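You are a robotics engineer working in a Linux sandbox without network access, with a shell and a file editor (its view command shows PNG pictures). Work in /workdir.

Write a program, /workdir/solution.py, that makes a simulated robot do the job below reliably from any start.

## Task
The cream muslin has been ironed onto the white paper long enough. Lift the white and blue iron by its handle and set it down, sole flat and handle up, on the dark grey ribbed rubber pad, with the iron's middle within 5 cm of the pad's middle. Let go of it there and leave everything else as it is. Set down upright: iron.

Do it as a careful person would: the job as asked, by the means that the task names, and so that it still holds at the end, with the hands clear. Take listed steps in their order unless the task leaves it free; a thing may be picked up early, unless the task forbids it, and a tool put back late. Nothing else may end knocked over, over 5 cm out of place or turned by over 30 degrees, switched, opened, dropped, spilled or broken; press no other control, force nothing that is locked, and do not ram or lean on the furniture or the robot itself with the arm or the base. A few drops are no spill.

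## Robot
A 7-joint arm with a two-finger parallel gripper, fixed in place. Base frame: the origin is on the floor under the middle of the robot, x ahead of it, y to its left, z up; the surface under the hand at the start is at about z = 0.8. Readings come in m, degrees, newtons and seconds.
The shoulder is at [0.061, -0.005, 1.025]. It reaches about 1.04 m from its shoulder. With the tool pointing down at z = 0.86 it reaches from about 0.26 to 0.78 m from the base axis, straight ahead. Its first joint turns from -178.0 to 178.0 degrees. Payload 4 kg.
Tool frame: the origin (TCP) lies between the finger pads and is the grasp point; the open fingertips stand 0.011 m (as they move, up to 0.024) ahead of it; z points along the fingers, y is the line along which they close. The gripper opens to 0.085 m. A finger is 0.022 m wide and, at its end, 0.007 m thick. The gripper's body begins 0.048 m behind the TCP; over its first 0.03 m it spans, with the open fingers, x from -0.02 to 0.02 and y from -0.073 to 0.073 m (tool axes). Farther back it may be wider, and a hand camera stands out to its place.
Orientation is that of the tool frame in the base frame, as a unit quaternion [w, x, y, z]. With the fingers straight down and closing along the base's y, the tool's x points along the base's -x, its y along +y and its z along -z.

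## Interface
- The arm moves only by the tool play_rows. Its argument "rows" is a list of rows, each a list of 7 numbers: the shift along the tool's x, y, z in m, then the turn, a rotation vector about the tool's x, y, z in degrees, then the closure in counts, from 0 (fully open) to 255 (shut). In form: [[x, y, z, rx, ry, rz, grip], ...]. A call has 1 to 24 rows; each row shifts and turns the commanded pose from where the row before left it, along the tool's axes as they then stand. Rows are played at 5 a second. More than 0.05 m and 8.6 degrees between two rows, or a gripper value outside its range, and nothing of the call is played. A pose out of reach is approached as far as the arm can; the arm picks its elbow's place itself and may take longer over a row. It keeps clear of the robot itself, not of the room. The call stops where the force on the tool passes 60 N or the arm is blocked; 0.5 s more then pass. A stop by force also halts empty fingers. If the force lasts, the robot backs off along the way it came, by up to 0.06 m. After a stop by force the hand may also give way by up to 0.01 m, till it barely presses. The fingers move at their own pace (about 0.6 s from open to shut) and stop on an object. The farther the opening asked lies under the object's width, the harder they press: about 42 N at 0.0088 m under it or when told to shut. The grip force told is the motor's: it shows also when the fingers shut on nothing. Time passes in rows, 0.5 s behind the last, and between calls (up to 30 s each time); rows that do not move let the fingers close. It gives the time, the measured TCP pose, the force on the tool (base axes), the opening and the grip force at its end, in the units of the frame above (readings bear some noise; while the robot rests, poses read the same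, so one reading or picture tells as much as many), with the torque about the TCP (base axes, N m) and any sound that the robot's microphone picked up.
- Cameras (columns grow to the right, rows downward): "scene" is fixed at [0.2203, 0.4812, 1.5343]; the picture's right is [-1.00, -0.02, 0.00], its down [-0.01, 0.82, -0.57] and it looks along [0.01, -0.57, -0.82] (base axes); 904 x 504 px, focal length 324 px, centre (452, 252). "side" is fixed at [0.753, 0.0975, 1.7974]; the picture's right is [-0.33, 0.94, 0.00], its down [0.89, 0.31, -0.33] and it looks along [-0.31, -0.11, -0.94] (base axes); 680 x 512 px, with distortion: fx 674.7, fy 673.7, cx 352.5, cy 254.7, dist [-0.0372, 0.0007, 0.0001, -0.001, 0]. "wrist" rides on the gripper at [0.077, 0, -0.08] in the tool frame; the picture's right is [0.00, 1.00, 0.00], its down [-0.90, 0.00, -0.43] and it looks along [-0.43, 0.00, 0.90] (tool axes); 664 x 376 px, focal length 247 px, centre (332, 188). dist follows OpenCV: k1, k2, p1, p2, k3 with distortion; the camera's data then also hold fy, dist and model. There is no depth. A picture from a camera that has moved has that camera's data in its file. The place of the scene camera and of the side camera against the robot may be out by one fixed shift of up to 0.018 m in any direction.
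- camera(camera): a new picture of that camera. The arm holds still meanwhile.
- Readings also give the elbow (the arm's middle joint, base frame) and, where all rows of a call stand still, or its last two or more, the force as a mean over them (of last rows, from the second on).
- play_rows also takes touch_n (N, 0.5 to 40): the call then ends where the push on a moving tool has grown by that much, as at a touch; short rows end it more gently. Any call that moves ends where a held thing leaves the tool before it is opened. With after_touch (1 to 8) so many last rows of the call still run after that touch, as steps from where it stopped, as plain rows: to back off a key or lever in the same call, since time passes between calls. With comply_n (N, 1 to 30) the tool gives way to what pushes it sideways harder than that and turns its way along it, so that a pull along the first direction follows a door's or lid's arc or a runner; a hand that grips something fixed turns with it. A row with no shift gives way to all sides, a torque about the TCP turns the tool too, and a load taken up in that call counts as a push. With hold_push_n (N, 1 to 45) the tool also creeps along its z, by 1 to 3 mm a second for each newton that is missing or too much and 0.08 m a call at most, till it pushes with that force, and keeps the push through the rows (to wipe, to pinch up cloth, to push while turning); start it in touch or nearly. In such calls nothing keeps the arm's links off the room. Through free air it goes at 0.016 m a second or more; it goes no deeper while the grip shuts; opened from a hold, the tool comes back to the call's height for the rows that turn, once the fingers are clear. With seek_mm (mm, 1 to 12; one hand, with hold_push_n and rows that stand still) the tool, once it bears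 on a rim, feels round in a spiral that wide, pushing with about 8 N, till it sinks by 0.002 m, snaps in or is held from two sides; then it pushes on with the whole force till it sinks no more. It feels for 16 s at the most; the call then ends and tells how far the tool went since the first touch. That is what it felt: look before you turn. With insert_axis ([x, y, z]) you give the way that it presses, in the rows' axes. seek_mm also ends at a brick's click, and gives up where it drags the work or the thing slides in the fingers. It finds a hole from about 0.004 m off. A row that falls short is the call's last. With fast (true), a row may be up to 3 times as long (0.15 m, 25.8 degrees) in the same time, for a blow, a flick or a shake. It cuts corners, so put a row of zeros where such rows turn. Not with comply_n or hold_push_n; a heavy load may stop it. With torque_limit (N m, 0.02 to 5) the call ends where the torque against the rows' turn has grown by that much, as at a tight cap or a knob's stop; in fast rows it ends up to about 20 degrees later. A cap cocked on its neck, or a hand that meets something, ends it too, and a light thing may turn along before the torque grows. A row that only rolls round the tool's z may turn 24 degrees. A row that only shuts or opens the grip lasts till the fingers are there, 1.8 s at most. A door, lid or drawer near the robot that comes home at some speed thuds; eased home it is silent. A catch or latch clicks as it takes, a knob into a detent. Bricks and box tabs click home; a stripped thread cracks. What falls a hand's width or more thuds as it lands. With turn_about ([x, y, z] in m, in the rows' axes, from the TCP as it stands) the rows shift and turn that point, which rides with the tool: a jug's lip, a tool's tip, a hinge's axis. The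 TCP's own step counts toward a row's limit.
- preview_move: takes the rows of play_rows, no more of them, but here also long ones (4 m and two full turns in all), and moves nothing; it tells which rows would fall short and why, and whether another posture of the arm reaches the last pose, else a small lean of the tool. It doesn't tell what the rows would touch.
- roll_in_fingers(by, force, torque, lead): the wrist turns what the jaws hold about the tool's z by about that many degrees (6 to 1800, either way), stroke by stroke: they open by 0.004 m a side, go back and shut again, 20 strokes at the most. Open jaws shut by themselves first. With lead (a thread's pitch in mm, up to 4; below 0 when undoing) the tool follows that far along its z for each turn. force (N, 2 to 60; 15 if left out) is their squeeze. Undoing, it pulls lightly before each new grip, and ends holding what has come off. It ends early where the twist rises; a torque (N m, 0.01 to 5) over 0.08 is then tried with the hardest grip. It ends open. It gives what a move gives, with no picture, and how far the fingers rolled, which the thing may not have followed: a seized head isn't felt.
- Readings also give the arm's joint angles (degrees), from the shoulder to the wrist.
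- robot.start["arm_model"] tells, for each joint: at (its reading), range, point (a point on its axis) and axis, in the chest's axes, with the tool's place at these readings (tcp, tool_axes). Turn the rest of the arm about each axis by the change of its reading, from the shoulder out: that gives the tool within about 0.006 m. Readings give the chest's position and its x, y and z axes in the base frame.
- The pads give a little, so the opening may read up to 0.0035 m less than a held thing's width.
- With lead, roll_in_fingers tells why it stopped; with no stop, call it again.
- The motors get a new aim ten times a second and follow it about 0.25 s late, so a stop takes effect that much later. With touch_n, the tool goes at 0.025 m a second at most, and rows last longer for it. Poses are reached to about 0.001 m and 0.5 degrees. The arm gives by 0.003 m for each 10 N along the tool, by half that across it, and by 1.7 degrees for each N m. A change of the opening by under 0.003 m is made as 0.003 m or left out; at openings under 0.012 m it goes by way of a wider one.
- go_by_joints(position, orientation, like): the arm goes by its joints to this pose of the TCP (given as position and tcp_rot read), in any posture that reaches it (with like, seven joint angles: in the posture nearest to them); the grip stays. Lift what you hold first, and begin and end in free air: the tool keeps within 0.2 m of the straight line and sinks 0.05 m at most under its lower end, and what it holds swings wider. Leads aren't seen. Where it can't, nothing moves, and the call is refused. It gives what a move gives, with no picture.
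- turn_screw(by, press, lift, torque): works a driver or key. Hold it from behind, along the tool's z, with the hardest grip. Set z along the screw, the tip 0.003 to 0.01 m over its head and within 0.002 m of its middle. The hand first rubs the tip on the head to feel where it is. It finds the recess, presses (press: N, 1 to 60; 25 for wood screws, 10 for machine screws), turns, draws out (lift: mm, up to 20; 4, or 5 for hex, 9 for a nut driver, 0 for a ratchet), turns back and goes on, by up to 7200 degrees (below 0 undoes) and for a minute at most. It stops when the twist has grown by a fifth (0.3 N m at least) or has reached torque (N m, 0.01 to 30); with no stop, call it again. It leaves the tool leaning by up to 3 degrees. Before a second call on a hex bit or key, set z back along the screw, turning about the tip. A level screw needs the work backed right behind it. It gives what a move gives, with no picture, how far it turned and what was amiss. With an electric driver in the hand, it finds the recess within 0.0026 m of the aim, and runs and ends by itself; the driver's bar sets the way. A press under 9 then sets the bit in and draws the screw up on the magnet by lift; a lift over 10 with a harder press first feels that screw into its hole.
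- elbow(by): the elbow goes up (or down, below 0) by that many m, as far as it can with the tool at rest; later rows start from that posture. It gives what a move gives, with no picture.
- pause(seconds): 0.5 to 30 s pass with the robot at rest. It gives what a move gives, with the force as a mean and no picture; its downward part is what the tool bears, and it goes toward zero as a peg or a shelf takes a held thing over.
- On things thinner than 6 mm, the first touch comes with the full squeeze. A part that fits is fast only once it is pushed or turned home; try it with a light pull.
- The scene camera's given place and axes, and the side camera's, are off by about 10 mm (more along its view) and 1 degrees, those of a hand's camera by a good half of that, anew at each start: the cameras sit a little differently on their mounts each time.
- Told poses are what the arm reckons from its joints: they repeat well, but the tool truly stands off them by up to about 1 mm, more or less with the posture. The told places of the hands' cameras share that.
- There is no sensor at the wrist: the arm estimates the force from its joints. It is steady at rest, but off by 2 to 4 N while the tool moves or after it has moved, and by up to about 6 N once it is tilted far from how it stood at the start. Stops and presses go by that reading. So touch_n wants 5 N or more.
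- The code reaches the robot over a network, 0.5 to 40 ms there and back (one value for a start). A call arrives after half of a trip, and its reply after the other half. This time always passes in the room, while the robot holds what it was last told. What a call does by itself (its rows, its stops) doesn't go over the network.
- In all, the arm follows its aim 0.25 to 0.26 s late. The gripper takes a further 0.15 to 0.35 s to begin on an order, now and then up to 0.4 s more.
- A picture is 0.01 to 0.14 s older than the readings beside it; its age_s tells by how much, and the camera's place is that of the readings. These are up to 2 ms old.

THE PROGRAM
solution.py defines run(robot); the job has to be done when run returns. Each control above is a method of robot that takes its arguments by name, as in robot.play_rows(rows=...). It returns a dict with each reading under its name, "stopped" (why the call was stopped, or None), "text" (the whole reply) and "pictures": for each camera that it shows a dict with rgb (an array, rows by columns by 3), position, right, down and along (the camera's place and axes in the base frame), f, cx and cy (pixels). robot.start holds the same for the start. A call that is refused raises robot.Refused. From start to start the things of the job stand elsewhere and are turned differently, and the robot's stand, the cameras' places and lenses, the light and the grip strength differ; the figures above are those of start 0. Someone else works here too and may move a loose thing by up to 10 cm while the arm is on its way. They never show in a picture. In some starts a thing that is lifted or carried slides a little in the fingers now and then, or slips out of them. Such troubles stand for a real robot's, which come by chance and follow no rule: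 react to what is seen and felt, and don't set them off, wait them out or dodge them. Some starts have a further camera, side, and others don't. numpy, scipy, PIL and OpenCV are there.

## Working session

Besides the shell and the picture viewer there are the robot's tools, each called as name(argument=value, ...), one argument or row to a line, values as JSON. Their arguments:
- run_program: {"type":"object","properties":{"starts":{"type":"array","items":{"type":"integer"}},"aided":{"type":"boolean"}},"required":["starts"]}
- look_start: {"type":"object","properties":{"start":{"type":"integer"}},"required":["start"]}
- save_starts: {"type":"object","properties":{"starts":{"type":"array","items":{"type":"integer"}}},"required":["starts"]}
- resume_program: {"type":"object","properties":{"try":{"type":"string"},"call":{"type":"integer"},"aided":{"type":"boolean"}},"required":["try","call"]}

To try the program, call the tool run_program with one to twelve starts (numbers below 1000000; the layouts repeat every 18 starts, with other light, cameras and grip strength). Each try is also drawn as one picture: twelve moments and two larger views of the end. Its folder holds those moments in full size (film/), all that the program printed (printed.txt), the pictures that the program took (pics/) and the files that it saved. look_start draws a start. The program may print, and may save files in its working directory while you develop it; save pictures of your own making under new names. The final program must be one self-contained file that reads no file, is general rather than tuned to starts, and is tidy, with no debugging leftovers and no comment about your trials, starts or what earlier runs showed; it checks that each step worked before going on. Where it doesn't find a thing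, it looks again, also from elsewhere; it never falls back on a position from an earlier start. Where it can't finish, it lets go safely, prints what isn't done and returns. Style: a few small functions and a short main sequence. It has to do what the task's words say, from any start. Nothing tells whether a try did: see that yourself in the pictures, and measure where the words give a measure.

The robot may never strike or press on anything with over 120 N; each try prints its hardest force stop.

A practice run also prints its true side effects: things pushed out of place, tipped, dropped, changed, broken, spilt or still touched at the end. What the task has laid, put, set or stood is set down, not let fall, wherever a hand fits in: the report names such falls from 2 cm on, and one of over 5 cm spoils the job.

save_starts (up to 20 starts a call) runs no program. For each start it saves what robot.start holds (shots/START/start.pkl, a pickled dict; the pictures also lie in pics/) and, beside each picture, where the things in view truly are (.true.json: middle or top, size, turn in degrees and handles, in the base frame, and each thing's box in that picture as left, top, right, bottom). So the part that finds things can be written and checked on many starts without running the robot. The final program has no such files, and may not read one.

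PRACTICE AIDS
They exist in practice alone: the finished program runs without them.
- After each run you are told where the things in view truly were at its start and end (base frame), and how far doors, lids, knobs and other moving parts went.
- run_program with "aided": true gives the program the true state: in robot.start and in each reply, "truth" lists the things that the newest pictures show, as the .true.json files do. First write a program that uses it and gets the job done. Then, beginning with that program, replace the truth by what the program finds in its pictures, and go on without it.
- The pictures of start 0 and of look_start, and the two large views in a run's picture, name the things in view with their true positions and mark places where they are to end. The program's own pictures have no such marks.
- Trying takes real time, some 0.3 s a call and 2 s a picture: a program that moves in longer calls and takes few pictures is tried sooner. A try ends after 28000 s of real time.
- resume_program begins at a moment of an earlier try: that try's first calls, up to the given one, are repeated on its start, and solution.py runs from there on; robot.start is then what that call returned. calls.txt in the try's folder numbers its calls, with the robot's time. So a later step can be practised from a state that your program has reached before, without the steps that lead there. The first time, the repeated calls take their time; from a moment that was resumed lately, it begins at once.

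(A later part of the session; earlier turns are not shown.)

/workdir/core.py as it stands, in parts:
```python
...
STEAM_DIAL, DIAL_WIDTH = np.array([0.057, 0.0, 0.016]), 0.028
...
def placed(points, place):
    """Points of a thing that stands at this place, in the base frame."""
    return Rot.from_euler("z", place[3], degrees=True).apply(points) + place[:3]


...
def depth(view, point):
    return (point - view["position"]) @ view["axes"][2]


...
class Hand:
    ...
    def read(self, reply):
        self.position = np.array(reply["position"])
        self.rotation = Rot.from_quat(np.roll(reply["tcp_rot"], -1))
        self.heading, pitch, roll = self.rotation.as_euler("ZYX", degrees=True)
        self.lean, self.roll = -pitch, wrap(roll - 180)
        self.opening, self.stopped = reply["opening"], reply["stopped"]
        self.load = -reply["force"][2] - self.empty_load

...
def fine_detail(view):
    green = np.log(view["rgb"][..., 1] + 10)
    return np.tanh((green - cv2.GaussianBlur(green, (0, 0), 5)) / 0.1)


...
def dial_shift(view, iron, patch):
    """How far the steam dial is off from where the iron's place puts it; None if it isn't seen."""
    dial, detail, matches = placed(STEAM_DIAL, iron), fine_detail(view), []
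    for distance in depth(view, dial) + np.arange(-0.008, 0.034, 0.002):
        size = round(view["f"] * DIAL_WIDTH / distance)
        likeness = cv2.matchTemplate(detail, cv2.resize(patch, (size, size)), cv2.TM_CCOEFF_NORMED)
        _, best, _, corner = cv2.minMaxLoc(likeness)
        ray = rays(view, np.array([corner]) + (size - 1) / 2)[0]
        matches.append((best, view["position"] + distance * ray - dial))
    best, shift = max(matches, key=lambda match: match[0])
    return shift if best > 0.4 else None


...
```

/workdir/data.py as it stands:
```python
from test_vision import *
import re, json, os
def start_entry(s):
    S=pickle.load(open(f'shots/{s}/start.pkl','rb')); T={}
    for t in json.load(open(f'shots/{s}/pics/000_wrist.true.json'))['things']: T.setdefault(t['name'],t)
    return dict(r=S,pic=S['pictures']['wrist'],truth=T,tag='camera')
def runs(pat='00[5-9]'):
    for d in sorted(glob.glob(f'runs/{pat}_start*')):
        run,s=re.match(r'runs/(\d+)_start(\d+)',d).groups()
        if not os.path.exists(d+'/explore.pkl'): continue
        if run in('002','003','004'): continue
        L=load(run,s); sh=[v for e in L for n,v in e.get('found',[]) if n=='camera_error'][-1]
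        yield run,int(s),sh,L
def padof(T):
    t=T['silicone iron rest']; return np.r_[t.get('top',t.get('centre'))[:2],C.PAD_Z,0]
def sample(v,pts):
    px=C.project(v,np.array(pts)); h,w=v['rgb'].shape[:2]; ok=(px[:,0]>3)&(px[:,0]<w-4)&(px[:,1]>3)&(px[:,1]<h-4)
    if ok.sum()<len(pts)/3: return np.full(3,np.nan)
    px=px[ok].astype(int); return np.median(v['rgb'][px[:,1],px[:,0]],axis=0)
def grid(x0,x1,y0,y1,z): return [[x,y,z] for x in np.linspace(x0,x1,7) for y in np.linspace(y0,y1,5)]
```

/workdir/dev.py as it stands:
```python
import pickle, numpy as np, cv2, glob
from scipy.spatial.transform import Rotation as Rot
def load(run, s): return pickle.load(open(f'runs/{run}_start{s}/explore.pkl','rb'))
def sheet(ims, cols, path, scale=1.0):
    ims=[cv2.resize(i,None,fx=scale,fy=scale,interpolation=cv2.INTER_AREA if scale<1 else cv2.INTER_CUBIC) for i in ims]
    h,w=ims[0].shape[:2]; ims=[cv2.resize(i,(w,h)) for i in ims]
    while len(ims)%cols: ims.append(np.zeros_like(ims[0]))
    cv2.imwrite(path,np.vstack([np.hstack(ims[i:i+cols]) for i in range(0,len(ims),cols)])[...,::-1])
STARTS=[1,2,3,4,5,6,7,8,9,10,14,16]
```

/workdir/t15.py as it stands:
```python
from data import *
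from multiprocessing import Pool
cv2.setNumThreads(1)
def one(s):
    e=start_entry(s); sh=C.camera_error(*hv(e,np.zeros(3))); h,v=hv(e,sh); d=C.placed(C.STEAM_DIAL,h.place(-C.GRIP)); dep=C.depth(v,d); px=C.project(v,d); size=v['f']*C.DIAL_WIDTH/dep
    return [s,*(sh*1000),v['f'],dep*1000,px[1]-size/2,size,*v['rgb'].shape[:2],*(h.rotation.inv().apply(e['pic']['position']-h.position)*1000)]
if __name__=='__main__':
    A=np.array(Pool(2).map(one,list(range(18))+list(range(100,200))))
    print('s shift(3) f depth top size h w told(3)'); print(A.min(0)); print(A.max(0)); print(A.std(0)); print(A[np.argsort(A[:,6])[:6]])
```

```bash
cd /workdir && python3 - <<'E'
s=open('core.py').read()
s=s.replace('''    dial, detail, matches = placed(STEAM_DIAL, iron), fine_detail(view), []
    for distance in depth(view, dial) + np.arange(-0.008, 0.034, 0.002):
''','''    dial, border, matches = placed(STEAM_DIAL, iron), 50, []
    detail = np.pad(fine_detail(view), border, mode="edge")
    for distance in max(depth(view, dial), 0.03) + np.arange(-0.008, 0.034, 0.002):
''').replace("np.array([corner]) + (size - 1) / 2)[0]","np.array([corner]) - border + (size - 1) / 2)[0]")
open('core.py','w').write(s)
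E
sed -i 's/print(A\[np.argsort(A\[:,6\])\[:6\]\])/print(A[np.argsort(A[:,3])[:3],:4]); print(A[np.argsort(A[:,1])[[0,1,-1]],:4]); print(A[np.argsort(A[:,2])[[0,-1]],:4])/' t15.py; python3 t15.py | tail -8; cat core.py devwrap.py > solution.py
python3 - <<'E'
import pickle,numpy as np
P=np.array([[s,*pickle.load(open(f'/workdir/shots/{s}/start.pkl','rb'))['position']] for s in range(100,200)])
print(P.min(0),P.max(0),P[P[:,3].argmin()],P[P[:,1].argmin()],P[P[:,1].argmax()])
E
```

```text
[[172.   -7.5 -11.6 -41.6]
 [ 14.   -5.2  -1.9 -25.8]
 [139.   -2.1  -2.4 -21.8]]
[[181.  -15.7   0.4 -14.6]
 [ 12.  -10.1   1.1   0. ]
 [164.   12.   -0.6   0.8]]
[[172.   -7.5 -11.6 -41.6]
 [  0.    0.4   8.2  -4.2]]
[100.       0.2685  -0.4048   1.0382] [199.       0.4974   0.3162   1.147 ] [150.       0.4747   0.2641   1.0382] [127.       0.2685  -0.3733   1.0539] [1.190e+02 4.974e-01 8.220e-02 1.062e+00]
```

run_program(
  starts=[172,131,143,181,164,127,150,29,175,178],
  aided=true,
)

```text
start 172: the program ran to its end; ended at 50 s after 39 calls; force stops 0; side effects: none; picture: runs/014_start172/film.png
truly, at the start (base frame, m): iron middle [0.607, 0.162, 0.88], turned -103.0 degrees; silicone iron rest top [0.605, -0.275, 0.806], turned -90.0 degrees; steam dial middle [0.597, 0.119, 0.945], turned to 0.0 degrees (shut 0.0, open 120.0); grey power button middle [0.627, 0.244, 0.931], slid to -0.0 (shut 0.0, open 0.002); spray button middle [0.593, 0.1, 0.943], slid to -0.0 (shut 0.0, open 0.005); heat dial middle [0.61, 0.176, 0.885], turned to 0.0 degrees (shut 0.0, open 270.0); filler flap middle [0.59, 0.088, 0.914], turned to 0.0 degrees (shut 0.0, open 125.0); torn freezer paper middle [0.659, 0.182, 0.817], its own corners [[0.533, 0.329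, 0.818], [0.528, -0.022, 0.818], [0.793, 0.009, 0.818], [0.779, 0.403, 0.818]], 100% lying open; wool pressing mat middle [0.65, 0.153, 0.81], turned -90.0 degrees; cream muslin middle [0.663, 0.161, 0.817], its own corners [[0.554, 0.302, 0.817], [0.561, 0.019, 0.817], [0.77, 0.024, 0.817], [0.765, 0.3, 0.817]], 100% lying open; towel middle [0.66, 0.158, 0.802], its own corners [[0.439, 0.498, 0.802], [0.442, -0.18, 0.802], [0.881, -0.185, 0.802], [0.878, 0.497, 0.802]], 100% lying open
truly, at the end (base frame, m): iron middle [0.612, -0.271, 0.87], turned 0.0 degrees; silicone iron rest top [0.605, -0.275, 0.806], turned -90.0 degrees; grey power button middle [0.528, -0.269, 0.92], slid to -0.0 (shut 0.0, open 0.002); steam dial middle [0.657, -0.272, 0.935], turned to 0.0 degrees (shut 0.0, open 120.0); spray button middle [0.676, -0.272, 0.933], slid to -0.0 (shut 0.0, open 0.005); heat dial middle [0.598, -0.271, 0.874], turned to 0.0 degrees (shut 0.0, open 270.0); wool pressing mat middle [0.65, 0.153, 0.81], turned -90.0 degrees; cream muslin middle [0.663, 0.161, 0.817], its own corners [[0.554, 0.302, 0.817], [0.561, 0.019, 0.817], [0.77, 0.024, 0.817], [0.765, 0.3, 0.817]], 100% lying open; filler flap middle [0.688, -0.272, 0.903], turned to 0.0 degrees (shut 0.0, open 125.0); torn freezer paper middle [0.659, 0.182, 0.817], its own corners [[0.533, 0.329, 0.818], [0.528, -0.022, 0.818], [0.793, 0.009, 0.819], [0.779, 0.403, 0.818]], 100% lying open; towel middle [0.66, 0.158, 0.802], its own corners [[0.441, 0.497, 0.802], [0.442, -0.18, 0.802], [0.881, -0.185, 0.802], [0.878, 0.497, 0.802]], 100% lying open
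truly, parts that move: steam dial turns from 0 (shut) to 120 (open) degrees: 0 at the start, 0 to 0 on the way, 0 at the end; grey power button slides from 0 (shut) to 2 (open) mm: -0 at the start, -0 to -0 on the way, -0 at the end; spray button slides from 0 (shut) to 5 (open) mm: -0 at the start, -0 to -0 on the way, -0 at the end; heat dial turns from 0 (shut) to 270 (open) degrees: 0 at the start, 0 to 0 on the way, 0 at the end; filler flap turns from 0 (shut) to 125 (open) degrees: 0 at the start, 0 to 0 on the way, 0 at the end; dial turns from 0 (shut) to 355 (open) degrees: 0 at the start, 0 to 0 on the way, 0 at the end; trigger turns from 0 (shut) to 17 (open) degrees: -0 at the start, -0 to -0 on the way, -0 at the end
The iron stands on the pad.

start 131: the program ran to its end; ended at 48 s after 38 calls; force stops 0; side effects: none; picture: runs/014_start131/film.png
truly, at the start (base frame, m): iron middle [0.607, 0.162, 0.88], turned -103.0 degrees; silicone iron rest top [0.605, -0.275, 0.806], turned -90.0 degrees; filling cup middle [0.51, -0.535, 0.847], turned 90.0 degrees; wooden clapper middle [0.575, -0.415, 0.821], turned 3.0 degrees; trigger middle [0.66, -0.507, 0.95], turned to -0.0 degrees (shut 0.0, open 17.0); silicone iron rest middle [0.605, -0.275, 0.803], turned 0.0 degrees
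truly, at the end (base frame, m): iron middle [0.606, -0.273, 0.87], turned -1.0 degrees; silicone iron rest top [0.605, -0.275, 0.806], turned -90.0 degrees; grey power button middle [0.521, -0.27, 0.92], slid to -0.0 (shut 0.0, open 0.002); steam dial middle [0.65, -0.273, 0.935], turned to 0.0 degrees (shut 0.0, open 120.0); spray button middle [0.67, -0.273, 0.933], slid to -0.0 (shut 0.0, open 0.005); heat dial middle [0.591, -0.273, 0.874], turned to 0.0 degrees (shut 0.0, open 270.0); wool pressing mat middle [0.65, 0.153, 0.81], turned -90.0 degrees; cream muslin middle [0.663, 0.161, 0.817], its own corners [[0.554, 0.302, 0.817], [0.561, 0.019, 0.817], [0.77, 0.024, 0.817], [0.765, 0.3, 0.817]], 100% lying open; filler flap middle [0.682, -0.274, 0.903], turned to 0.0 degrees (shut 0.0, open 125.0); torn freezer paper middle [0.659, 0.182, 0.817], its own corners [[0.533, 0.329, 0.818], [0.528, -0.022, 0.818], [0.793, 0.009, 0.819], [0.779, 0.403, 0.818]], 100% lying open; towel middle [0.66, 0.158, 0.802], its own corners [[0.441, 0.496, 0.802], [0.442, -0.18, 0.802], [0.881, -0.185, 0.802], [0.878, 0.497, 0.802]], 100% lying open
truly, parts that move: trigger turns from 0 (shut) to 17 (open) degrees: -0 at the start, -0 to -0 on the way, -0 at the end; spray button slides from 0 (shut) to 5 (open) mm: -0 at the start, -0 to -0 on the way, -0 at the end; steam dial turns from 0 (shut) to 120 (open) degrees: 0 at the start, 0 to 0 on the way, 0 at the end; filler flap turns from 0 (shut) to 125 (open) degrees: 0 at the start, 0 to 0 on the way, 0 at the end; heat dial turns from 0 (shut) to 270 (open) degrees: 0 at the start, 0 to 0 on the way, 0 at the end; grey power button slides from 0 (shut) to 2 (open) mm: -0 at the start, -0 to -0 on the way, -0 at the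 end; dial turns from 0 (shut) to 355 (open) degrees: 0 at the start, 0 to 0 on the way, 0 at the end
The iron stands on the pad.

start 143: the program ran to its end; ended at 50 s after 39 calls; force stops 0; side effects: none; picture: runs/014_start143/film.png
truly, at the start (base frame, m): iron middle [0.607, 0.162, 0.88], turned -103.0 degrees; silicone iron rest top [0.605, -0.275, 0.806], turned -90.0 degrees; grey power button middle [0.627, 0.244, 0.931], slid to -0.0 (shut 0.0, open 0.002); steam dial middle [0.597, 0.119, 0.945], turned to 0.0 degrees (shut 0.0, open 120.0); spray button middle [0.593, 0.1, 0.943], slid to -0.0 (shut 0.0, open 0.005); heat dial middle [0.61, 0.176, 0.885], turned to 0.0 degrees (shut 0.0, open 270.0); filler flap middle [0.59, 0.088, 0.914], turned to 0.0 degrees (shut 0.0, open 125.0); torn freezer paper middle [0.659, 0.182, 0.817], its own corners [[0.533, 0.329, 0.818], [0.528, -0.022, 0.818], [0.793, 0.009, 0.818], [0.779, 0.403, 0.818]], 100% lying open; wool pressing mat middle [0.65, 0.153, 0.81], turned -90.0 degrees
truly, at the end (base frame, m): iron middle [0.613, -0.269, 0.87], turned -1.0 degrees; silicone iron rest top [0.605, -0.275, 0.806], turned -90.0 degrees; grey power button middle [0.529, -0.266, 0.92], slid to -0.0 (shut 0.0, open 0.002); steam dial middle [0.658, -0.269, 0.935], turned to 0.0 degrees (shut 0.0, open 120.0); spray button middle [0.677, -0.27, 0.933], slid to -0.0 (shut 0.0, open 0.005); heat dial middle [0.599, -0.269, 0.874], turned to 0.0 degrees (shut 0.0, open 270.0); wool pressing mat middle [0.65, 0.153, 0.81], turned -90.0 degrees; cream muslin middle [0.663, 0.161, 0.817], its own corners [[0.554, 0.302, 0.817], [0.561, 0.018, 0.817], [0.77, 0.024, 0.817], [0.765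, 0.3, 0.817]], 100% lying open; filler flap middle [0.689, -0.27, 0.903], turned to 0.0 degrees (shut 0.0, open 125.0); torn freezer paper middle [0.659, 0.181, 0.817], its own corners [[0.533, 0.329, 0.818], [0.528, -0.022, 0.818], [0.793, 0.009, 0.819], [0.779, 0.403, 0.818]], 100% lying open; towel middle [0.66, 0.158, 0.802], its own corners [[0.441, 0.496, 0.802], [0.442, -0.18, 0.802], [0.881, -0.185, 0.802], [0.878, 0.497, 0.802]], 100% lying open
truly, parts that move: grey power button slides from 0 (shut) to 2 (open) mm: -0 at the start, -0 to -0 on the way, -0 at the end; steam dial turns from 0 (shut) to 120 (open) degrees: 0 at the start, 0 to 0 on the way, 0 at the end; spray button slides from 0 (shut) to 5 (open) mm: -0 at the start, -0 to -0 on the way, -0 at the end; heat dial turns from 0 (shut) to 270 (open) degrees: 0 at the start, 0 to 0 on the way, 0 at the end; filler flap turns from 0 (shut) to 125 (open) degrees: 0 at the start, 0 to 0 on the way, 0 at the end; dial turns from 0 (shut) to 355 (open) degrees: 0 at the start, 0 to 0 on the way, 0 at the end; trigger turns from 0 (shut) to 17 (open) degrees: -0 at the start, -0 to -0 on the way, -0 at the end
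The iron stands on the pad.

start 181: the program ran to its end; ended at 50 s after 39 calls; force stops 0; side effects: none; picture: runs/014_start181/film.png
truly, at the start (base frame, m): iron middle [0.607, 0.112, 0.88], turned -103.0 degrees; silicone iron rest top [0.605, -0.325, 0.806], turned -90.0 degrees; steam dial middle [0.597, 0.069, 0.945], turned to 0.0 degrees (shut 0.0, open 120.0); spray button middle [0.593, 0.05, 0.943], slid to -0.0 (shut 0.0, open 0.005); grey power button middle [0.627, 0.194, 0.931], slid to -0.0 (shut 0.0, open 0.002); filler flap middle [0.59, 0.038, 0.914], turned to 0.0 degrees (shut 0.0, open 125.0); heat dial middle [0.61, 0.126, 0.885], turned to 0.0 degrees (shut 0.0, open 270.0); torn freezer paper middle [0.659, 0.132, 0.817], its own corners [[0.533, 0.279, 0.818], [0.528, -0.072, 0.818], [0.793, -0.041, 0.818], [0.779, 0.353, 0.818]], 100% lying open; wool pressing mat middle [0.65, 0.103, 0.81], turned -90.0 degrees; cream muslin middle [0.663, 0.111, 0.817], its own corners [[0.554, 0.252, 0.817], [0.561, -0.031, 0.817], [0.77, -0.026, 0.817], [0.765, 0.25, 0.817]], 100% lying open; towel middle [0.66, 0.108, 0.802], its own corners [[0.439, 0.448, 0.802], [0.442, -0.23, 0.802], [0.881, -0.235, 0.802], [0.878, 0.447, 0.802]], 100% lying open
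truly, at the end (base frame, m): iron middle [0.61, -0.316, 0.87], turned 0.0 degrees; silicone iron rest top [0.605, -0.325, 0.806], turned -90.0 degrees; wool pressing mat middle [0.65, 0.103, 0.81], turned -90.0 degrees; cream muslin middle [0.663, 0.111, 0.817], its own corners [[0.554, 0.252, 0.817], [0.561, -0.032, 0.817], [0.77, -0.026, 0.817], [0.765, 0.25, 0.817]], 100% lying open; torn freezer paper middle [0.659, 0.131, 0.817], its own corners [[0.534, 0.279, 0.818], [0.529, -0.072, 0.818], [0.794, -0.041, 0.819], [0.779, 0.353, 0.818]], 100% lying open; grey power button middle [0.525, -0.314, 0.92], slid to -0.0 (shut 0.0, open 0.002); towel middle [0.66, 0.108, 0.802], its own corners [[0.441, 0.446, 0.802], [0.442, -0.23, 0.802], [0.881, -0.235, 0.802], [0.878, 0.447, 0.802]], 100% lying open; steam dial middle [0.654, -0.317, 0.935], turned to 0.0 degrees (shut 0.0, open 120.0); spray button middle [0.674, -0.317, 0.933], slid to -0.0 (shut 0.0, open 0.005); iron cord middle [0.52, 0.259, 0.82]; heat dial middle [0.595, -0.316, 0.874], turned to 0.0 degrees (shut 0.0, open 270.0); filler flap middle [0.686, -0.317, 0.903], turned to 0.0 degrees (shut 0.0, open 125.0)
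truly, parts that move: steam dial turns from 0 (shut) to 120 (open) degrees: 0 at the start, 0 to 0 on the way, 0 at the end; spray button slides from 0 (shut) to 5 (open) mm: -0 at the start, -0 to -0 on the way, -0 at the end; grey power button slides from 0 (shut) to 2 (open) mm: -0 at the start, -0 to -0 on the way, -0 at the end; filler flap turns from 0 (shut) to 125 (open) degrees: 0 at the start, 0 to 0 on the way, 0 at the end; heat dial turns from 0 (shut) to 270 (open) degrees: 0 at the start, 0 to 0 on the way, 0 at the end; dial turns from 0 (shut) to 355 (open) degrees: 0 at the start, 0 to 0 on the way, 0 at the end; trigger turns from 0 (shut) to 17 (open) degrees: -0 at the start, -0 to -0 on the way, -0 at the end
The iron stands on the pad.

start 164: the program ran to its end; ended at 51 s after 39 calls; force stops 0; side effects: none; picture: runs/014_start164/film.png
truly, at the start (base frame, m): iron middle [0.607, 0.162, 0.88], turned -103.0 degrees; silicone iron rest top [0.605, -0.275, 0.806], turned -90.0 degrees; steam dial middle [0.597, 0.119, 0.945], turned to 0.0 degrees (shut 0.0, open 120.0); spray button middle [0.593, 0.1, 0.943], slid to -0.0 (shut 0.0, open 0.005); filler flap middle [0.59, 0.088, 0.914], turned to 0.0 degrees (shut 0.0, open 125.0); grey power button middle [0.627, 0.244, 0.931], slid to -0.0 (shut 0.0, open 0.002); heat dial middle [0.61, 0.176, 0.885], turned to 0.0 degrees (shut 0.0, open 270.0); wool pressing mat middle [0.65, 0.153, 0.81], turned -90.0 degrees; torn freezer paper middle [0.659, 0.182, 0.817], its own corners [[0.533, 0.329, 0.818], [0.528, -0.022, 0.818], [0.793, 0.009, 0.818], [0.779, 0.403, 0.818]], 100% lying open; cream muslin middle [0.663, 0.161, 0.817], its own corners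 [[0.554, 0.302, 0.817], [0.561, 0.019, 0.817], [0.77, 0.024, 0.817], [0.765, 0.3, 0.817]], 100% lying open; towel middle [0.66, 0.158, 0.802], its own corners [[0.439, 0.498, 0.802], [0.442, -0.18, 0.802], [0.881, -0.185, 0.802], [0.878, 0.497, 0.802]], 100% lying open
truly, at the end (base frame, m): iron middle [0.607, -0.273, 0.87], turned 0.0 degrees; silicone iron rest top [0.605, -0.275, 0.806], turned -90.0 degrees; grey power button middle [0.522, -0.271, 0.92], slid to -0.0 (shut 0.0, open 0.002); steam dial middle [0.651, -0.274, 0.935], turned to 0.0 degrees (shut 0.0, open 120.0); spray button middle [0.67, -0.274, 0.933], slid to -0.0 (shut 0.0, open 0.005); heat dial middle [0.592, -0.273, 0.874], turned to 0.0 degrees (shut 0.0, open 270.0); wool pressing mat middle [0.65, 0.153, 0.81], turned -90.0 degrees; cream muslin middle [0.663, 0.161, 0.817], its own corners [[0.554, 0.302, 0.817], [0.561, 0.018, 0.817], [0.77, 0.024, 0.817], [0.765, 0.3, 0.817]], 100% lying open; filler flap middle [0.682, -0.274, 0.903], turned to 0.0 degrees (shut 0.0, open 125.0); torn freezer paper middle [0.659, 0.182, 0.817], its own corners [[0.533, 0.329, 0.818], [0.528, -0.022, 0.818], [0.794, 0.009, 0.819], [0.779, 0.403, 0.818]], 100% lying open; towel middle [0.66, 0.158, 0.802], its own corners [[0.441, 0.496, 0.802], [0.442, -0.18, 0.802], [0.881, -0.185, 0.802], [0.878, 0.497, 0.802]], 100% lying open
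truly, parts that move: steam dial turns from 0 (shut) to 120 (open) degrees: 0 at the start, 0 to 0 on the way, 0 at the end; spray button slides from 0 (shut) to 5 (open) mm: -0 at the start, -0 to -0 on the way, -0 at the end; filler flap turns from 0 (shut) to 125 (open) degrees: 0 at the start, 0 to 0 on the way, 0 at the end; grey power button slides from 0 (shut) to 2 (open) mm: -0 at the start, -0 to -0 on the way, -0 at the end; heat dial turns from 0 (shut) to 270 (open) degrees: 0 at the start, 0 to 0 on the way, 0 at the end; dial turns from 0 (shut) to 355 (open) degrees: 0 at the start, 0 to 0 on the way, 0 at the end; trigger turns from 0 (shut) to 17 (open) degrees: -0 at the start, -0 to -0 on the way, -0 at the end
The iron stands on the pad.

start 127: the program ran to its end; ended at 50 s after 39 calls; force stops 0; side effects: none; picture: runs/014_start127/film.png
truly, at the start (base frame, m): iron middle [0.607, 0.112, 0.88], turned -103.0 degrees; silicone iron rest top [0.605, -0.325, 0.806], turned -90.0 degrees; filling cup middle [0.51, -0.585, 0.847], turned 90.0 degrees; wooden clapper middle [0.575, -0.465, 0.821], turned 3.0 degrees; silicone iron rest middle [0.605, -0.325, 0.803], turned 0.0 degrees; trigger middle [0.66, -0.557, 0.95], turned to -0.0 degrees (shut 0.0, open 17.0)
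truly, at the end (base frame, m): iron middle [0.606, -0.321, 0.87], turned 0.0 degrees; silicone iron rest top [0.605, -0.325, 0.806], turned -90.0 degrees; wool pressing mat middle [0.65, 0.103, 0.81], turned -90.0 degrees; cream muslin middle [0.663, 0.111, 0.817], its own corners [[0.554, 0.252, 0.817], [0.561, -0.032, 0.817], [0.77, -0.026, 0.817], [0.765, 0.25, 0.817]], 100% lying open; torn freezer paper middle [0.659, 0.131, 0.817], its own corners [[0.533, 0.279, 0.818], [0.529, -0.072, 0.818], [0.794, -0.041, 0.819], [0.779, 0.353, 0.818]], 100% lying open; grey power button middle [0.521, -0.319, 0.92], slid to -0.0 (shut 0.0, open 0.002); towel middle [0.66, 0.108, 0.802], its own corners [[0.441, 0.446, 0.802], [0.442, -0.23, 0.802], [0.881, -0.235, 0.802], [0.878, 0.447, 0.802]], 100% lying open; steam dial middle [0.65, -0.32, 0.935], turned to 0.0 degrees (shut 0.0, open 120.0); spray button middle [0.67, -0.32, 0.933], slid to -0.0 (shut 0.0, open 0.005); iron cord middle [0.515, 0.255, 0.82]; heat dial middle [0.591, -0.321, 0.874], turned to 0.0 degrees (shut 0.0, open 270.0); filler flap middle [0.682, -0.32, 0.903], turned to 0.0 degrees (shut 0.0, open 125.0)
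truly, parts that move: trigger turns from 0 (shut) to 17 (open) degrees: -0 at the start, -0 to -0 on the way, -0 at the end; spray button slides from 0 (shut) to 5 (open) mm: -0 at the start, -0 to -0 on the way, -0 at the end; steam dial turns from 0 (shut) to 120 (open) degrees: 0 at the start, 0 to 0 on the way, 0 at the end; filler flap turns from 0 (shut) to 125 (open) degrees: 0 at the start, 0 to 0 on the way, 0 at the end; heat dial turns from 0 (shut) to 270 (open) degrees: 0 at the start, 0 to 0 on the way, 0 at the end; grey power button slides from 0 (shut) to 2 (open) mm: -0 at the start, -0 to -0 on the way, -0 at the end; dial turns from 0 (shut) to 355 (open) degrees: 0 at the start, 0 to 0 on the way, 0 at the end
The iron stands on the pad.

start 150: the program ran to its end; ended at 60 s after 49 calls; force stops 0; side effects: none; picture: runs/014_start150/film.png
truly, at the start (base frame, m): iron middle [0.607, 0.212, 0.88], turned -103.0 degrees; silicone iron rest top [0.605, -0.225, 0.806], turned -90.0 degrees; steam dial middle [0.597, 0.169, 0.945], turned to 0.0 degrees (shut 0.0, open 120.0); grey power button middle [0.627, 0.294, 0.931], slid to -0.0 (shut 0.0, open 0.002); spray button middle [0.593, 0.15, 0.943], slid to -0.0 (shut 0.0, open 0.005); heat dial middle [0.61, 0.226, 0.885], turned to 0.0 degrees (shut 0.0, open 270.0); filler flap middle [0.59, 0.138, 0.914], turned to 0.0 degrees (shut 0.0, open 125.0); torn freezer paper middle [0.659, 0.232, 0.817], its own corners [[0.533, 0.379, 0.818], [0.528, 0.028, 0.818], [0.793, 0.059, 0.818], [0.779, 0.453, 0.818]], 100% lying open; wool pressing mat middle [0.65, 0.203, 0.81], turned -90.0 degrees; cream muslin middle [0.663, 0.211, 0.817], its own corners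 [[0.554, 0.352, 0.817], [0.561, 0.069, 0.817], [0.77, 0.074, 0.817], [0.765, 0.35, 0.817]], 100% lying open; towel middle [0.66, 0.208, 0.802], its own corners [[0.439, 0.548, 0.802], [0.442, -0.13, 0.802], [0.881, -0.135, 0.802], [0.878, 0.547, 0.802]], 100% lying open
truly, at the end (base frame, m): iron middle [0.607, -0.224, 0.87], turned -1.0 degrees; silicone iron rest top [0.605, -0.225, 0.806], turned -90.0 degrees; grey power button middle [0.523, -0.221, 0.92], slid to -0.0 (shut 0.0, open 0.002); steam dial middle [0.652, -0.225, 0.935], turned to 0.0 degrees (shut 0.0, open 120.0); spray button middle [0.671, -0.225, 0.933], slid to -0.0 (shut 0.0, open 0.005); heat dial middle [0.593, -0.224, 0.874], turned to 0.0 degrees (shut 0.0, open 270.0); filler flap middle [0.683, -0.225, 0.903], turned to 0.0 degrees (shut 0.0, open 125.0); wool pressing mat middle [0.65, 0.204, 0.81], turned -90.0 degrees; cream muslin middle [0.662, 0.211, 0.817], its own corners [[0.554, 0.353, 0.817], [0.561, 0.069, 0.817], [0.77, 0.075, 0.817], [0.764, 0.35, 0.817]], 100% lying open; silicone iron rest middle [0.605, -0.225, 0.803], turned 0.0 degrees; towel middle [0.66, 0.208, 0.802], its own corners [[0.445, 0.545, 0.802], [0.442, -0.13, 0.802], [0.881, -0.135, 0.802], [0.878, 0.547, 0.802]], 100% lying open; torn freezer paper middle [0.659, 0.232, 0.817], its own corners [[0.534, 0.38, 0.818], [0.528, 0.028, 0.818], [0.793, 0.06, 0.819], [0.779, 0.453, 0.818]], 100% lying open
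truly, parts that move: steam dial turns from 0 (shut) to 120 (open) degrees: 0 at the start, 0 to 0 on the way, 0 at the end; grey power button slides from 0 (shut) to 2 (open) mm: -0 at the start, -0 to -0 on the way, -0 at the end; spray button slides from 0 (shut) to 5 (open) mm: -0 at the start, -0 to -0 on the way, -0 at the end; heat dial turns from 0 (shut) to 270 (open) degrees: 0 at the start, 0 to 0 on the way, 0 at the end; filler flap turns from 0 (shut) to 125 (open) degrees: 0 at the start, 0 to 0 on the way, 0 at the end; dial turns from 0 (shut) to 355 (open) degrees: 0 at the start, 0 to 0 on the way, 0 at the end; trigger turns from 0 (shut) to 17 (open) degrees: -0 at the start, -0 to -0 on the way, -0 at the end
Starting over: the iron does not hang in the fingers.
The iron stands on the pad.

start 29: the program ran to its end; ended at 50 s after 38 calls; force stops 0; side effects: none; picture: runs/014_start29/film.png
truly, at the start (base frame, m): iron middle [0.607, 0.112, 0.88], turned -103.0 degrees; silicone iron rest top [0.605, -0.325, 0.806], turned -90.0 degrees; spray button middle [0.593, 0.05, 0.943], slid to -0.0 (shut 0.0, open 0.005); filler flap middle [0.59, 0.038, 0.914], turned to 0.0 degrees (shut 0.0, open 125.0); steam dial middle [0.597, 0.069, 0.945], turned to 0.0 degrees (shut 0.0, open 120.0); silicone iron rest middle [0.605, -0.325, 0.803], turned 0.0 degrees; heat dial middle [0.61, 0.126, 0.885], turned to 0.0 degrees (shut 0.0, open 270.0)
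truly, at the end (base frame, m): iron middle [0.609, -0.321, 0.87], turned 0.0 degrees; silicone iron rest top [0.605, -0.325, 0.806], turned -90.0 degrees; wool pressing mat middle [0.65, 0.103, 0.81], turned -90.0 degrees; cream muslin middle [0.662, 0.111, 0.817], its own corners [[0.554, 0.252, 0.817], [0.561, -0.031, 0.817], [0.77, -0.026, 0.817], [0.765, 0.25, 0.817]], 100% lying open; torn freezer paper middle [0.659, 0.132, 0.817], its own corners [[0.533, 0.279, 0.818], [0.528, -0.072, 0.818], [0.793, -0.041, 0.819], [0.779, 0.353, 0.818]], 100% lying open; towel middle [0.66, 0.108, 0.802], its own corners [[0.441, 0.446, 0.802], [0.442, -0.23, 0.802], [0.881, -0.235, 0.802], [0.878, 0.447, 0.802]], 100% lying open; grey power button middle [0.525, -0.318, 0.92], slid to -0.0 (shut 0.0, open 0.002); steam dial middle [0.654, -0.321, 0.935], turned to 0.0 degrees (shut 0.0, open 120.0); spray button middle [0.673, -0.321, 0.933], slid to -0.0 (shut 0.0, open 0.005); iron cord middle [0.518, 0.256, 0.82]; heat dial middle [0.595, -0.321, 0.874], turned to 0.0 degrees (shut 0.0, open 270.0); filler flap middle [0.685, -0.321, 0.903], turned to 0.0 degrees (shut 0.0, open 125.0)
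truly, parts that move: spray button slides from 0 (shut) to 5 (open) mm: -0 at the start, -0 to -0 on the way, -0 at the end; filler flap turns from 0 (shut) to 125 (open) degrees: 0 at the start, 0 to 0 on the way, 0 at the end; steam dial turns from 0 (shut) to 120 (open) degrees: 0 at the start, 0 to 0 on the way, 0 at the end; heat dial turns from 0 (shut) to 270 (open) degrees: 0 at the start, 0 to 0 on the way, 0 at the end; grey power button slides from 0 (shut) to 2 (open) mm: -0 at the start, -0 to -0 on the way, -0 at the end; dial turns from 0 (shut) to 355 (open) degrees: 0 at the start, 0 to 0 on the way, 0 at the end; trigger turns from 0 (shut) to 17 (open) degrees: -0 at the start, -0 to -0 on the way, -0 at the end
The iron stands on the pad.

start 175: the program ran to its end; ended at 51 s after 39 calls; force stops 0; side effects: none; picture: runs/014_start175/film.png
truly, at the start (base frame, m): iron middle [0.607, 0.112, 0.88], turned -103.0 degrees; silicone iron rest top [0.605, -0.325, 0.806], turned -90.0 degrees; spray button middle [0.593, 0.05, 0.943], slid to -0.0 (shut 0.0, open 0.005); steam dial middle [0.597, 0.069, 0.945], turned to 0.0 degrees (shut 0.0, open 120.0); filler flap middle [0.59, 0.038, 0.914], turned to 0.0 degrees (shut 0.0, open 125.0); heat dial middle [0.61, 0.126, 0.885], turned to 0.0 degrees (shut 0.0, open 270.0); grey power button middle [0.627, 0.194, 0.931], slid to -0.0 (shut 0.0, open 0.002); wool pressing mat middle [0.65, 0.103, 0.81], turned -90.0 degrees; cream muslin middle [0.663, 0.111, 0.817], its own corners [[0.554, 0.252, 0.817], [0.561, -0.031, 0.817], [0.77, -0.026, 0.817], [0.765, 0.25, 0.817]], 100% lying open; torn freezer paper middle [0.659, 0.132, 0.817], its own corners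 [[0.533, 0.279, 0.818], [0.528, -0.072, 0.818], [0.793, -0.041, 0.818], [0.779, 0.353, 0.818]], 100% lying open; towel middle [0.66, 0.108, 0.802], its own corners [[0.439, 0.448, 0.802], [0.442, -0.23, 0.802], [0.881, -0.235, 0.802], [0.878, 0.447, 0.802]], 100% lying open
truly, at the end (base frame, m): iron middle [0.609, -0.32, 0.87], turned -1.0 degrees; silicone iron rest top [0.605, -0.325, 0.806], turned -90.0 degrees; wool pressing mat middle [0.65, 0.103, 0.81], turned -90.0 degrees; cream muslin middle [0.663, 0.111, 0.817], its own corners [[0.554, 0.252, 0.817], [0.561, -0.032, 0.817], [0.77, -0.026, 0.817], [0.765, 0.25, 0.817]], 100% lying open; torn freezer paper middle [0.659, 0.131, 0.817], its own corners [[0.533, 0.279, 0.818], [0.529, -0.072, 0.818], [0.794, -0.041, 0.819], [0.779, 0.353, 0.818]], 100% lying open; grey power button middle [0.525, -0.317, 0.92], slid to -0.0 (shut 0.0, open 0.002); towel middle [0.66, 0.108, 0.802], its own corners [[0.441, 0.446, 0.802], [0.442, -0.23, 0.802], [0.881, -0.235, 0.802], [0.878, 0.447, 0.802]], 100% lying open; steam dial middle [0.654, -0.32, 0.935], turned to 0.0 degrees (shut 0.0, open 120.0); spray button middle [0.673, -0.321, 0.933], slid to -0.0 (shut 0.0, open 0.005); iron cord middle [0.519, 0.258, 0.82]; heat dial middle [0.595, -0.32, 0.874], turned to 0.0 degrees (shut 0.0, open 270.0); filler flap middle [0.685, -0.321, 0.903], turned to 0.0 degrees (shut 0.0, open 125.0)
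truly, parts that move: spray button slides from 0 (shut) to 5 (open) mm: -0 at the start, -0 to -0 on the way, -0 at the end; steam dial turns from 0 (shut) to 120 (open) degrees: 0 at the start, 0 to 0 on the way, 0 at the end; filler flap turns from 0 (shut) to 125 (open) degrees: 0 at the start, 0 to 0 on the way, 0 at the end; heat dial turns from 0 (shut) to 270 (open) degrees: 0 at the start, 0 to 0 on the way, 0 at the end; grey power button slides from 0 (shut) to 2 (open) mm: -0 at the start, -0 to -0 on the way, -0 at the end; dial turns from 0 (shut) to 355 (open) degrees: 0 at the start, 0 to 0 on the way, 0 at the end; trigger turns from 0 (shut) to 17 (open) degrees: -0 at the start, -0 to -0 on the way, -0 at the end
The iron stands on the pad.

start 178: the program ran to its end; ended at 49 s after 39 calls; force stops 0; side effects: none; picture: runs/014_start178/film.png
truly, at the start (base frame, m): iron middle [0.607, 0.162, 0.88], turned -103.0 degrees; silicone iron rest top [0.605, -0.275, 0.806], turned -90.0 degrees; filling cup middle [0.51, -0.535, 0.847], turned 90.0 degrees; wooden clapper middle [0.575, -0.415, 0.821], turned 3.0 degrees; silicone iron rest middle [0.605, -0.275, 0.803], turned 0.0 degrees; trigger middle [0.66, -0.507, 0.95], turned to -0.0 degrees (shut 0.0, open 17.0); water sprayer middle [0.667, -0.526, 0.897], turned -70.0 degrees
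truly, at the end (base frame, m): iron middle [0.613, -0.27, 0.87], turned -1.0 degrees; silicone iron rest top [0.605, -0.275, 0.806], turned -90.0 degrees; grey power button middle [0.529, -0.267, 0.92], slid to -0.0 (shut 0.0, open 0.002); steam dial middle [0.658, -0.27, 0.935], turned to 0.0 degrees (shut 0.0, open 120.0); spray button middle [0.677, -0.271, 0.933], slid to -0.0 (shut 0.0, open 0.005); heat dial middle [0.599, -0.27, 0.874], turned to 0.0 degrees (shut 0.0, open 270.0); wool pressing mat middle [0.65, 0.153, 0.81], turned -90.0 degrees; cream muslin middle [0.663, 0.161, 0.817], its own corners [[0.554, 0.302, 0.817], [0.561, 0.018, 0.817], [0.77, 0.024, 0.817], [0.765, 0.3, 0.817]], 100% lying open; filler flap middle [0.689, -0.271, 0.903], turned to 0.0 degrees (shut 0.0, open 125.0); torn freezer paper middle [0.659, 0.181, 0.817], its own corners [[0.533, 0.329, 0.818], [0.528, -0.022, 0.818], [0.794, 0.009, 0.819], [0.779, 0.403, 0.818]], 100% lying open; towel middle [0.66, 0.158, 0.802], its own corners [[0.441, 0.496, 0.802], [0.442, -0.18, 0.802], [0.881, -0.185, 0.802], [0.878, 0.497, 0.802]], 100% lying open
truly, parts that move: trigger turns from 0 (shut) to 17 (open) degrees: -0 at the start, -0 to -0 on the way, -0 at the end; spray button slides from 0 (shut) to 5 (open) mm: -0 at the start, -0 to -0 on the way, -0 at the end; steam dial turns from 0 (shut) to 120 (open) degrees: 0 at the start, 0 to 0 on the way, 0 at the end; filler flap turns from 0 (shut) to 125 (open) degrees: 0 at the start, 0 to 0 on the way, 0 at the end; heat dial turns from 0 (shut) to 270 (open) degrees: 0 at the start, 0 to 0 on the way, 0 at the end; grey power button slides from 0 (shut) to 2 (open) mm: -0 at the start, -0 to -0 on the way, -0 at the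 end; dial turns from 0 (shut) to 355 (open) degrees: 0 at the start, 0 to 0 on the way, 0 at the end
The iron stands on the pad.
```

```bash
cd /workdir && python3 show.py 014
```

```text
29 t 49.5 grip 31 in [ 6. -0. -8.] -> [ 5.  0. -9.] sunk [0, 0, -1, -1, -1, -1, -1, -1, -1] tilt 1 pitch 0 rel tilt 0 Fz 2.3 end [4. 4.] 0.0 0 padmoved False
127 t 49.7 grip 31 in [  8.   1. -10.] -> [  8.   0. -10.] sunk [0, 0, 0, 0, 1, 1, 1, 1, 1] tilt 1 pitch 0 rel tilt 0 Fz -0.1 end [1. 4.] 0.0 0 padmoved False
131 t 47.7 grip 33 in [ 7.  0. -8.] -> [ 7.  0. -8.] sunk [0, 0, 0, 0, 0, 0, 0, 0, 0] tilt 0 pitch 0 rel tilt 0 Fz -1.5 end [1. 2.] -1.0 0 padmoved False
143 t 50.1 grip 45 in [10. -0. -9.] -> [ 9.  0. -9.] sunk [0, 0, 1, -1, 1, 1, 1, -2, -1] tilt 1 pitch 0 rel tilt 0 Fz 2.3 end [8. 6.] -1.0 0 padmoved False
150 t 60.0 grip 32 in [ 5. -0. -8.] -> [ 7. -0. -4.] sunk [0, 0, 3, 3, 3, 3, 3, 3, 3] tilt 1 pitch 0 rel tilt 0 Fz 0.3 end [2. 1.] -1.0 0 padmoved False
164 t 50.8 grip 30 in [ 4.  0. -8.] -> [ 3. -0. -8.] sunk [0, 0, 0, 0, 0, -1, -1, 0, -1] tilt 1 pitch 0 rel tilt 0 Fz 0.3 end [2. 2.] 0.0 0 padmoved False
172 t 50.1 grip 27 in [12. -0. -8.] -> [11.  1. -8.] sunk [0, 1, 1, 2, 2, 2, 2, 2, 2] tilt 2 pitch -2 rel tilt 0 Fz 2.6 end [7. 4.] 0.0 0 padmoved False
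175 t 50.9 grip 41 in [ 3. -0. -9.] -> [  4.   0. -10.] sunk [0, 0, 0, -1, -1, -1, -1, -1, -1] tilt 1 pitch 0 rel tilt 0 Fz 2.0 end [4. 5.] -1.0 0 padmoved False
178 t 48.9 grip 32 in [  4.  -1. -11.] -> [ 5.  0. -8.] sunk [0, 0, 0, 0, 2, 2, 2, 2, 2] tilt 2 pitch 0 rel tilt 1 Fz -0.5 end [8. 5.] -1.0 0 padmoved False
181 t 50.0 grip 42 in [ 6.  0. -8.] -> [ 6. -0. -9.] sunk [0, 0, 0, 0, -1, 2, 0, 0, -1] tilt 1 pitch 0 rel tilt 0 Fz 1.6 end [5. 9.] 0.0 0 padmoved False
```

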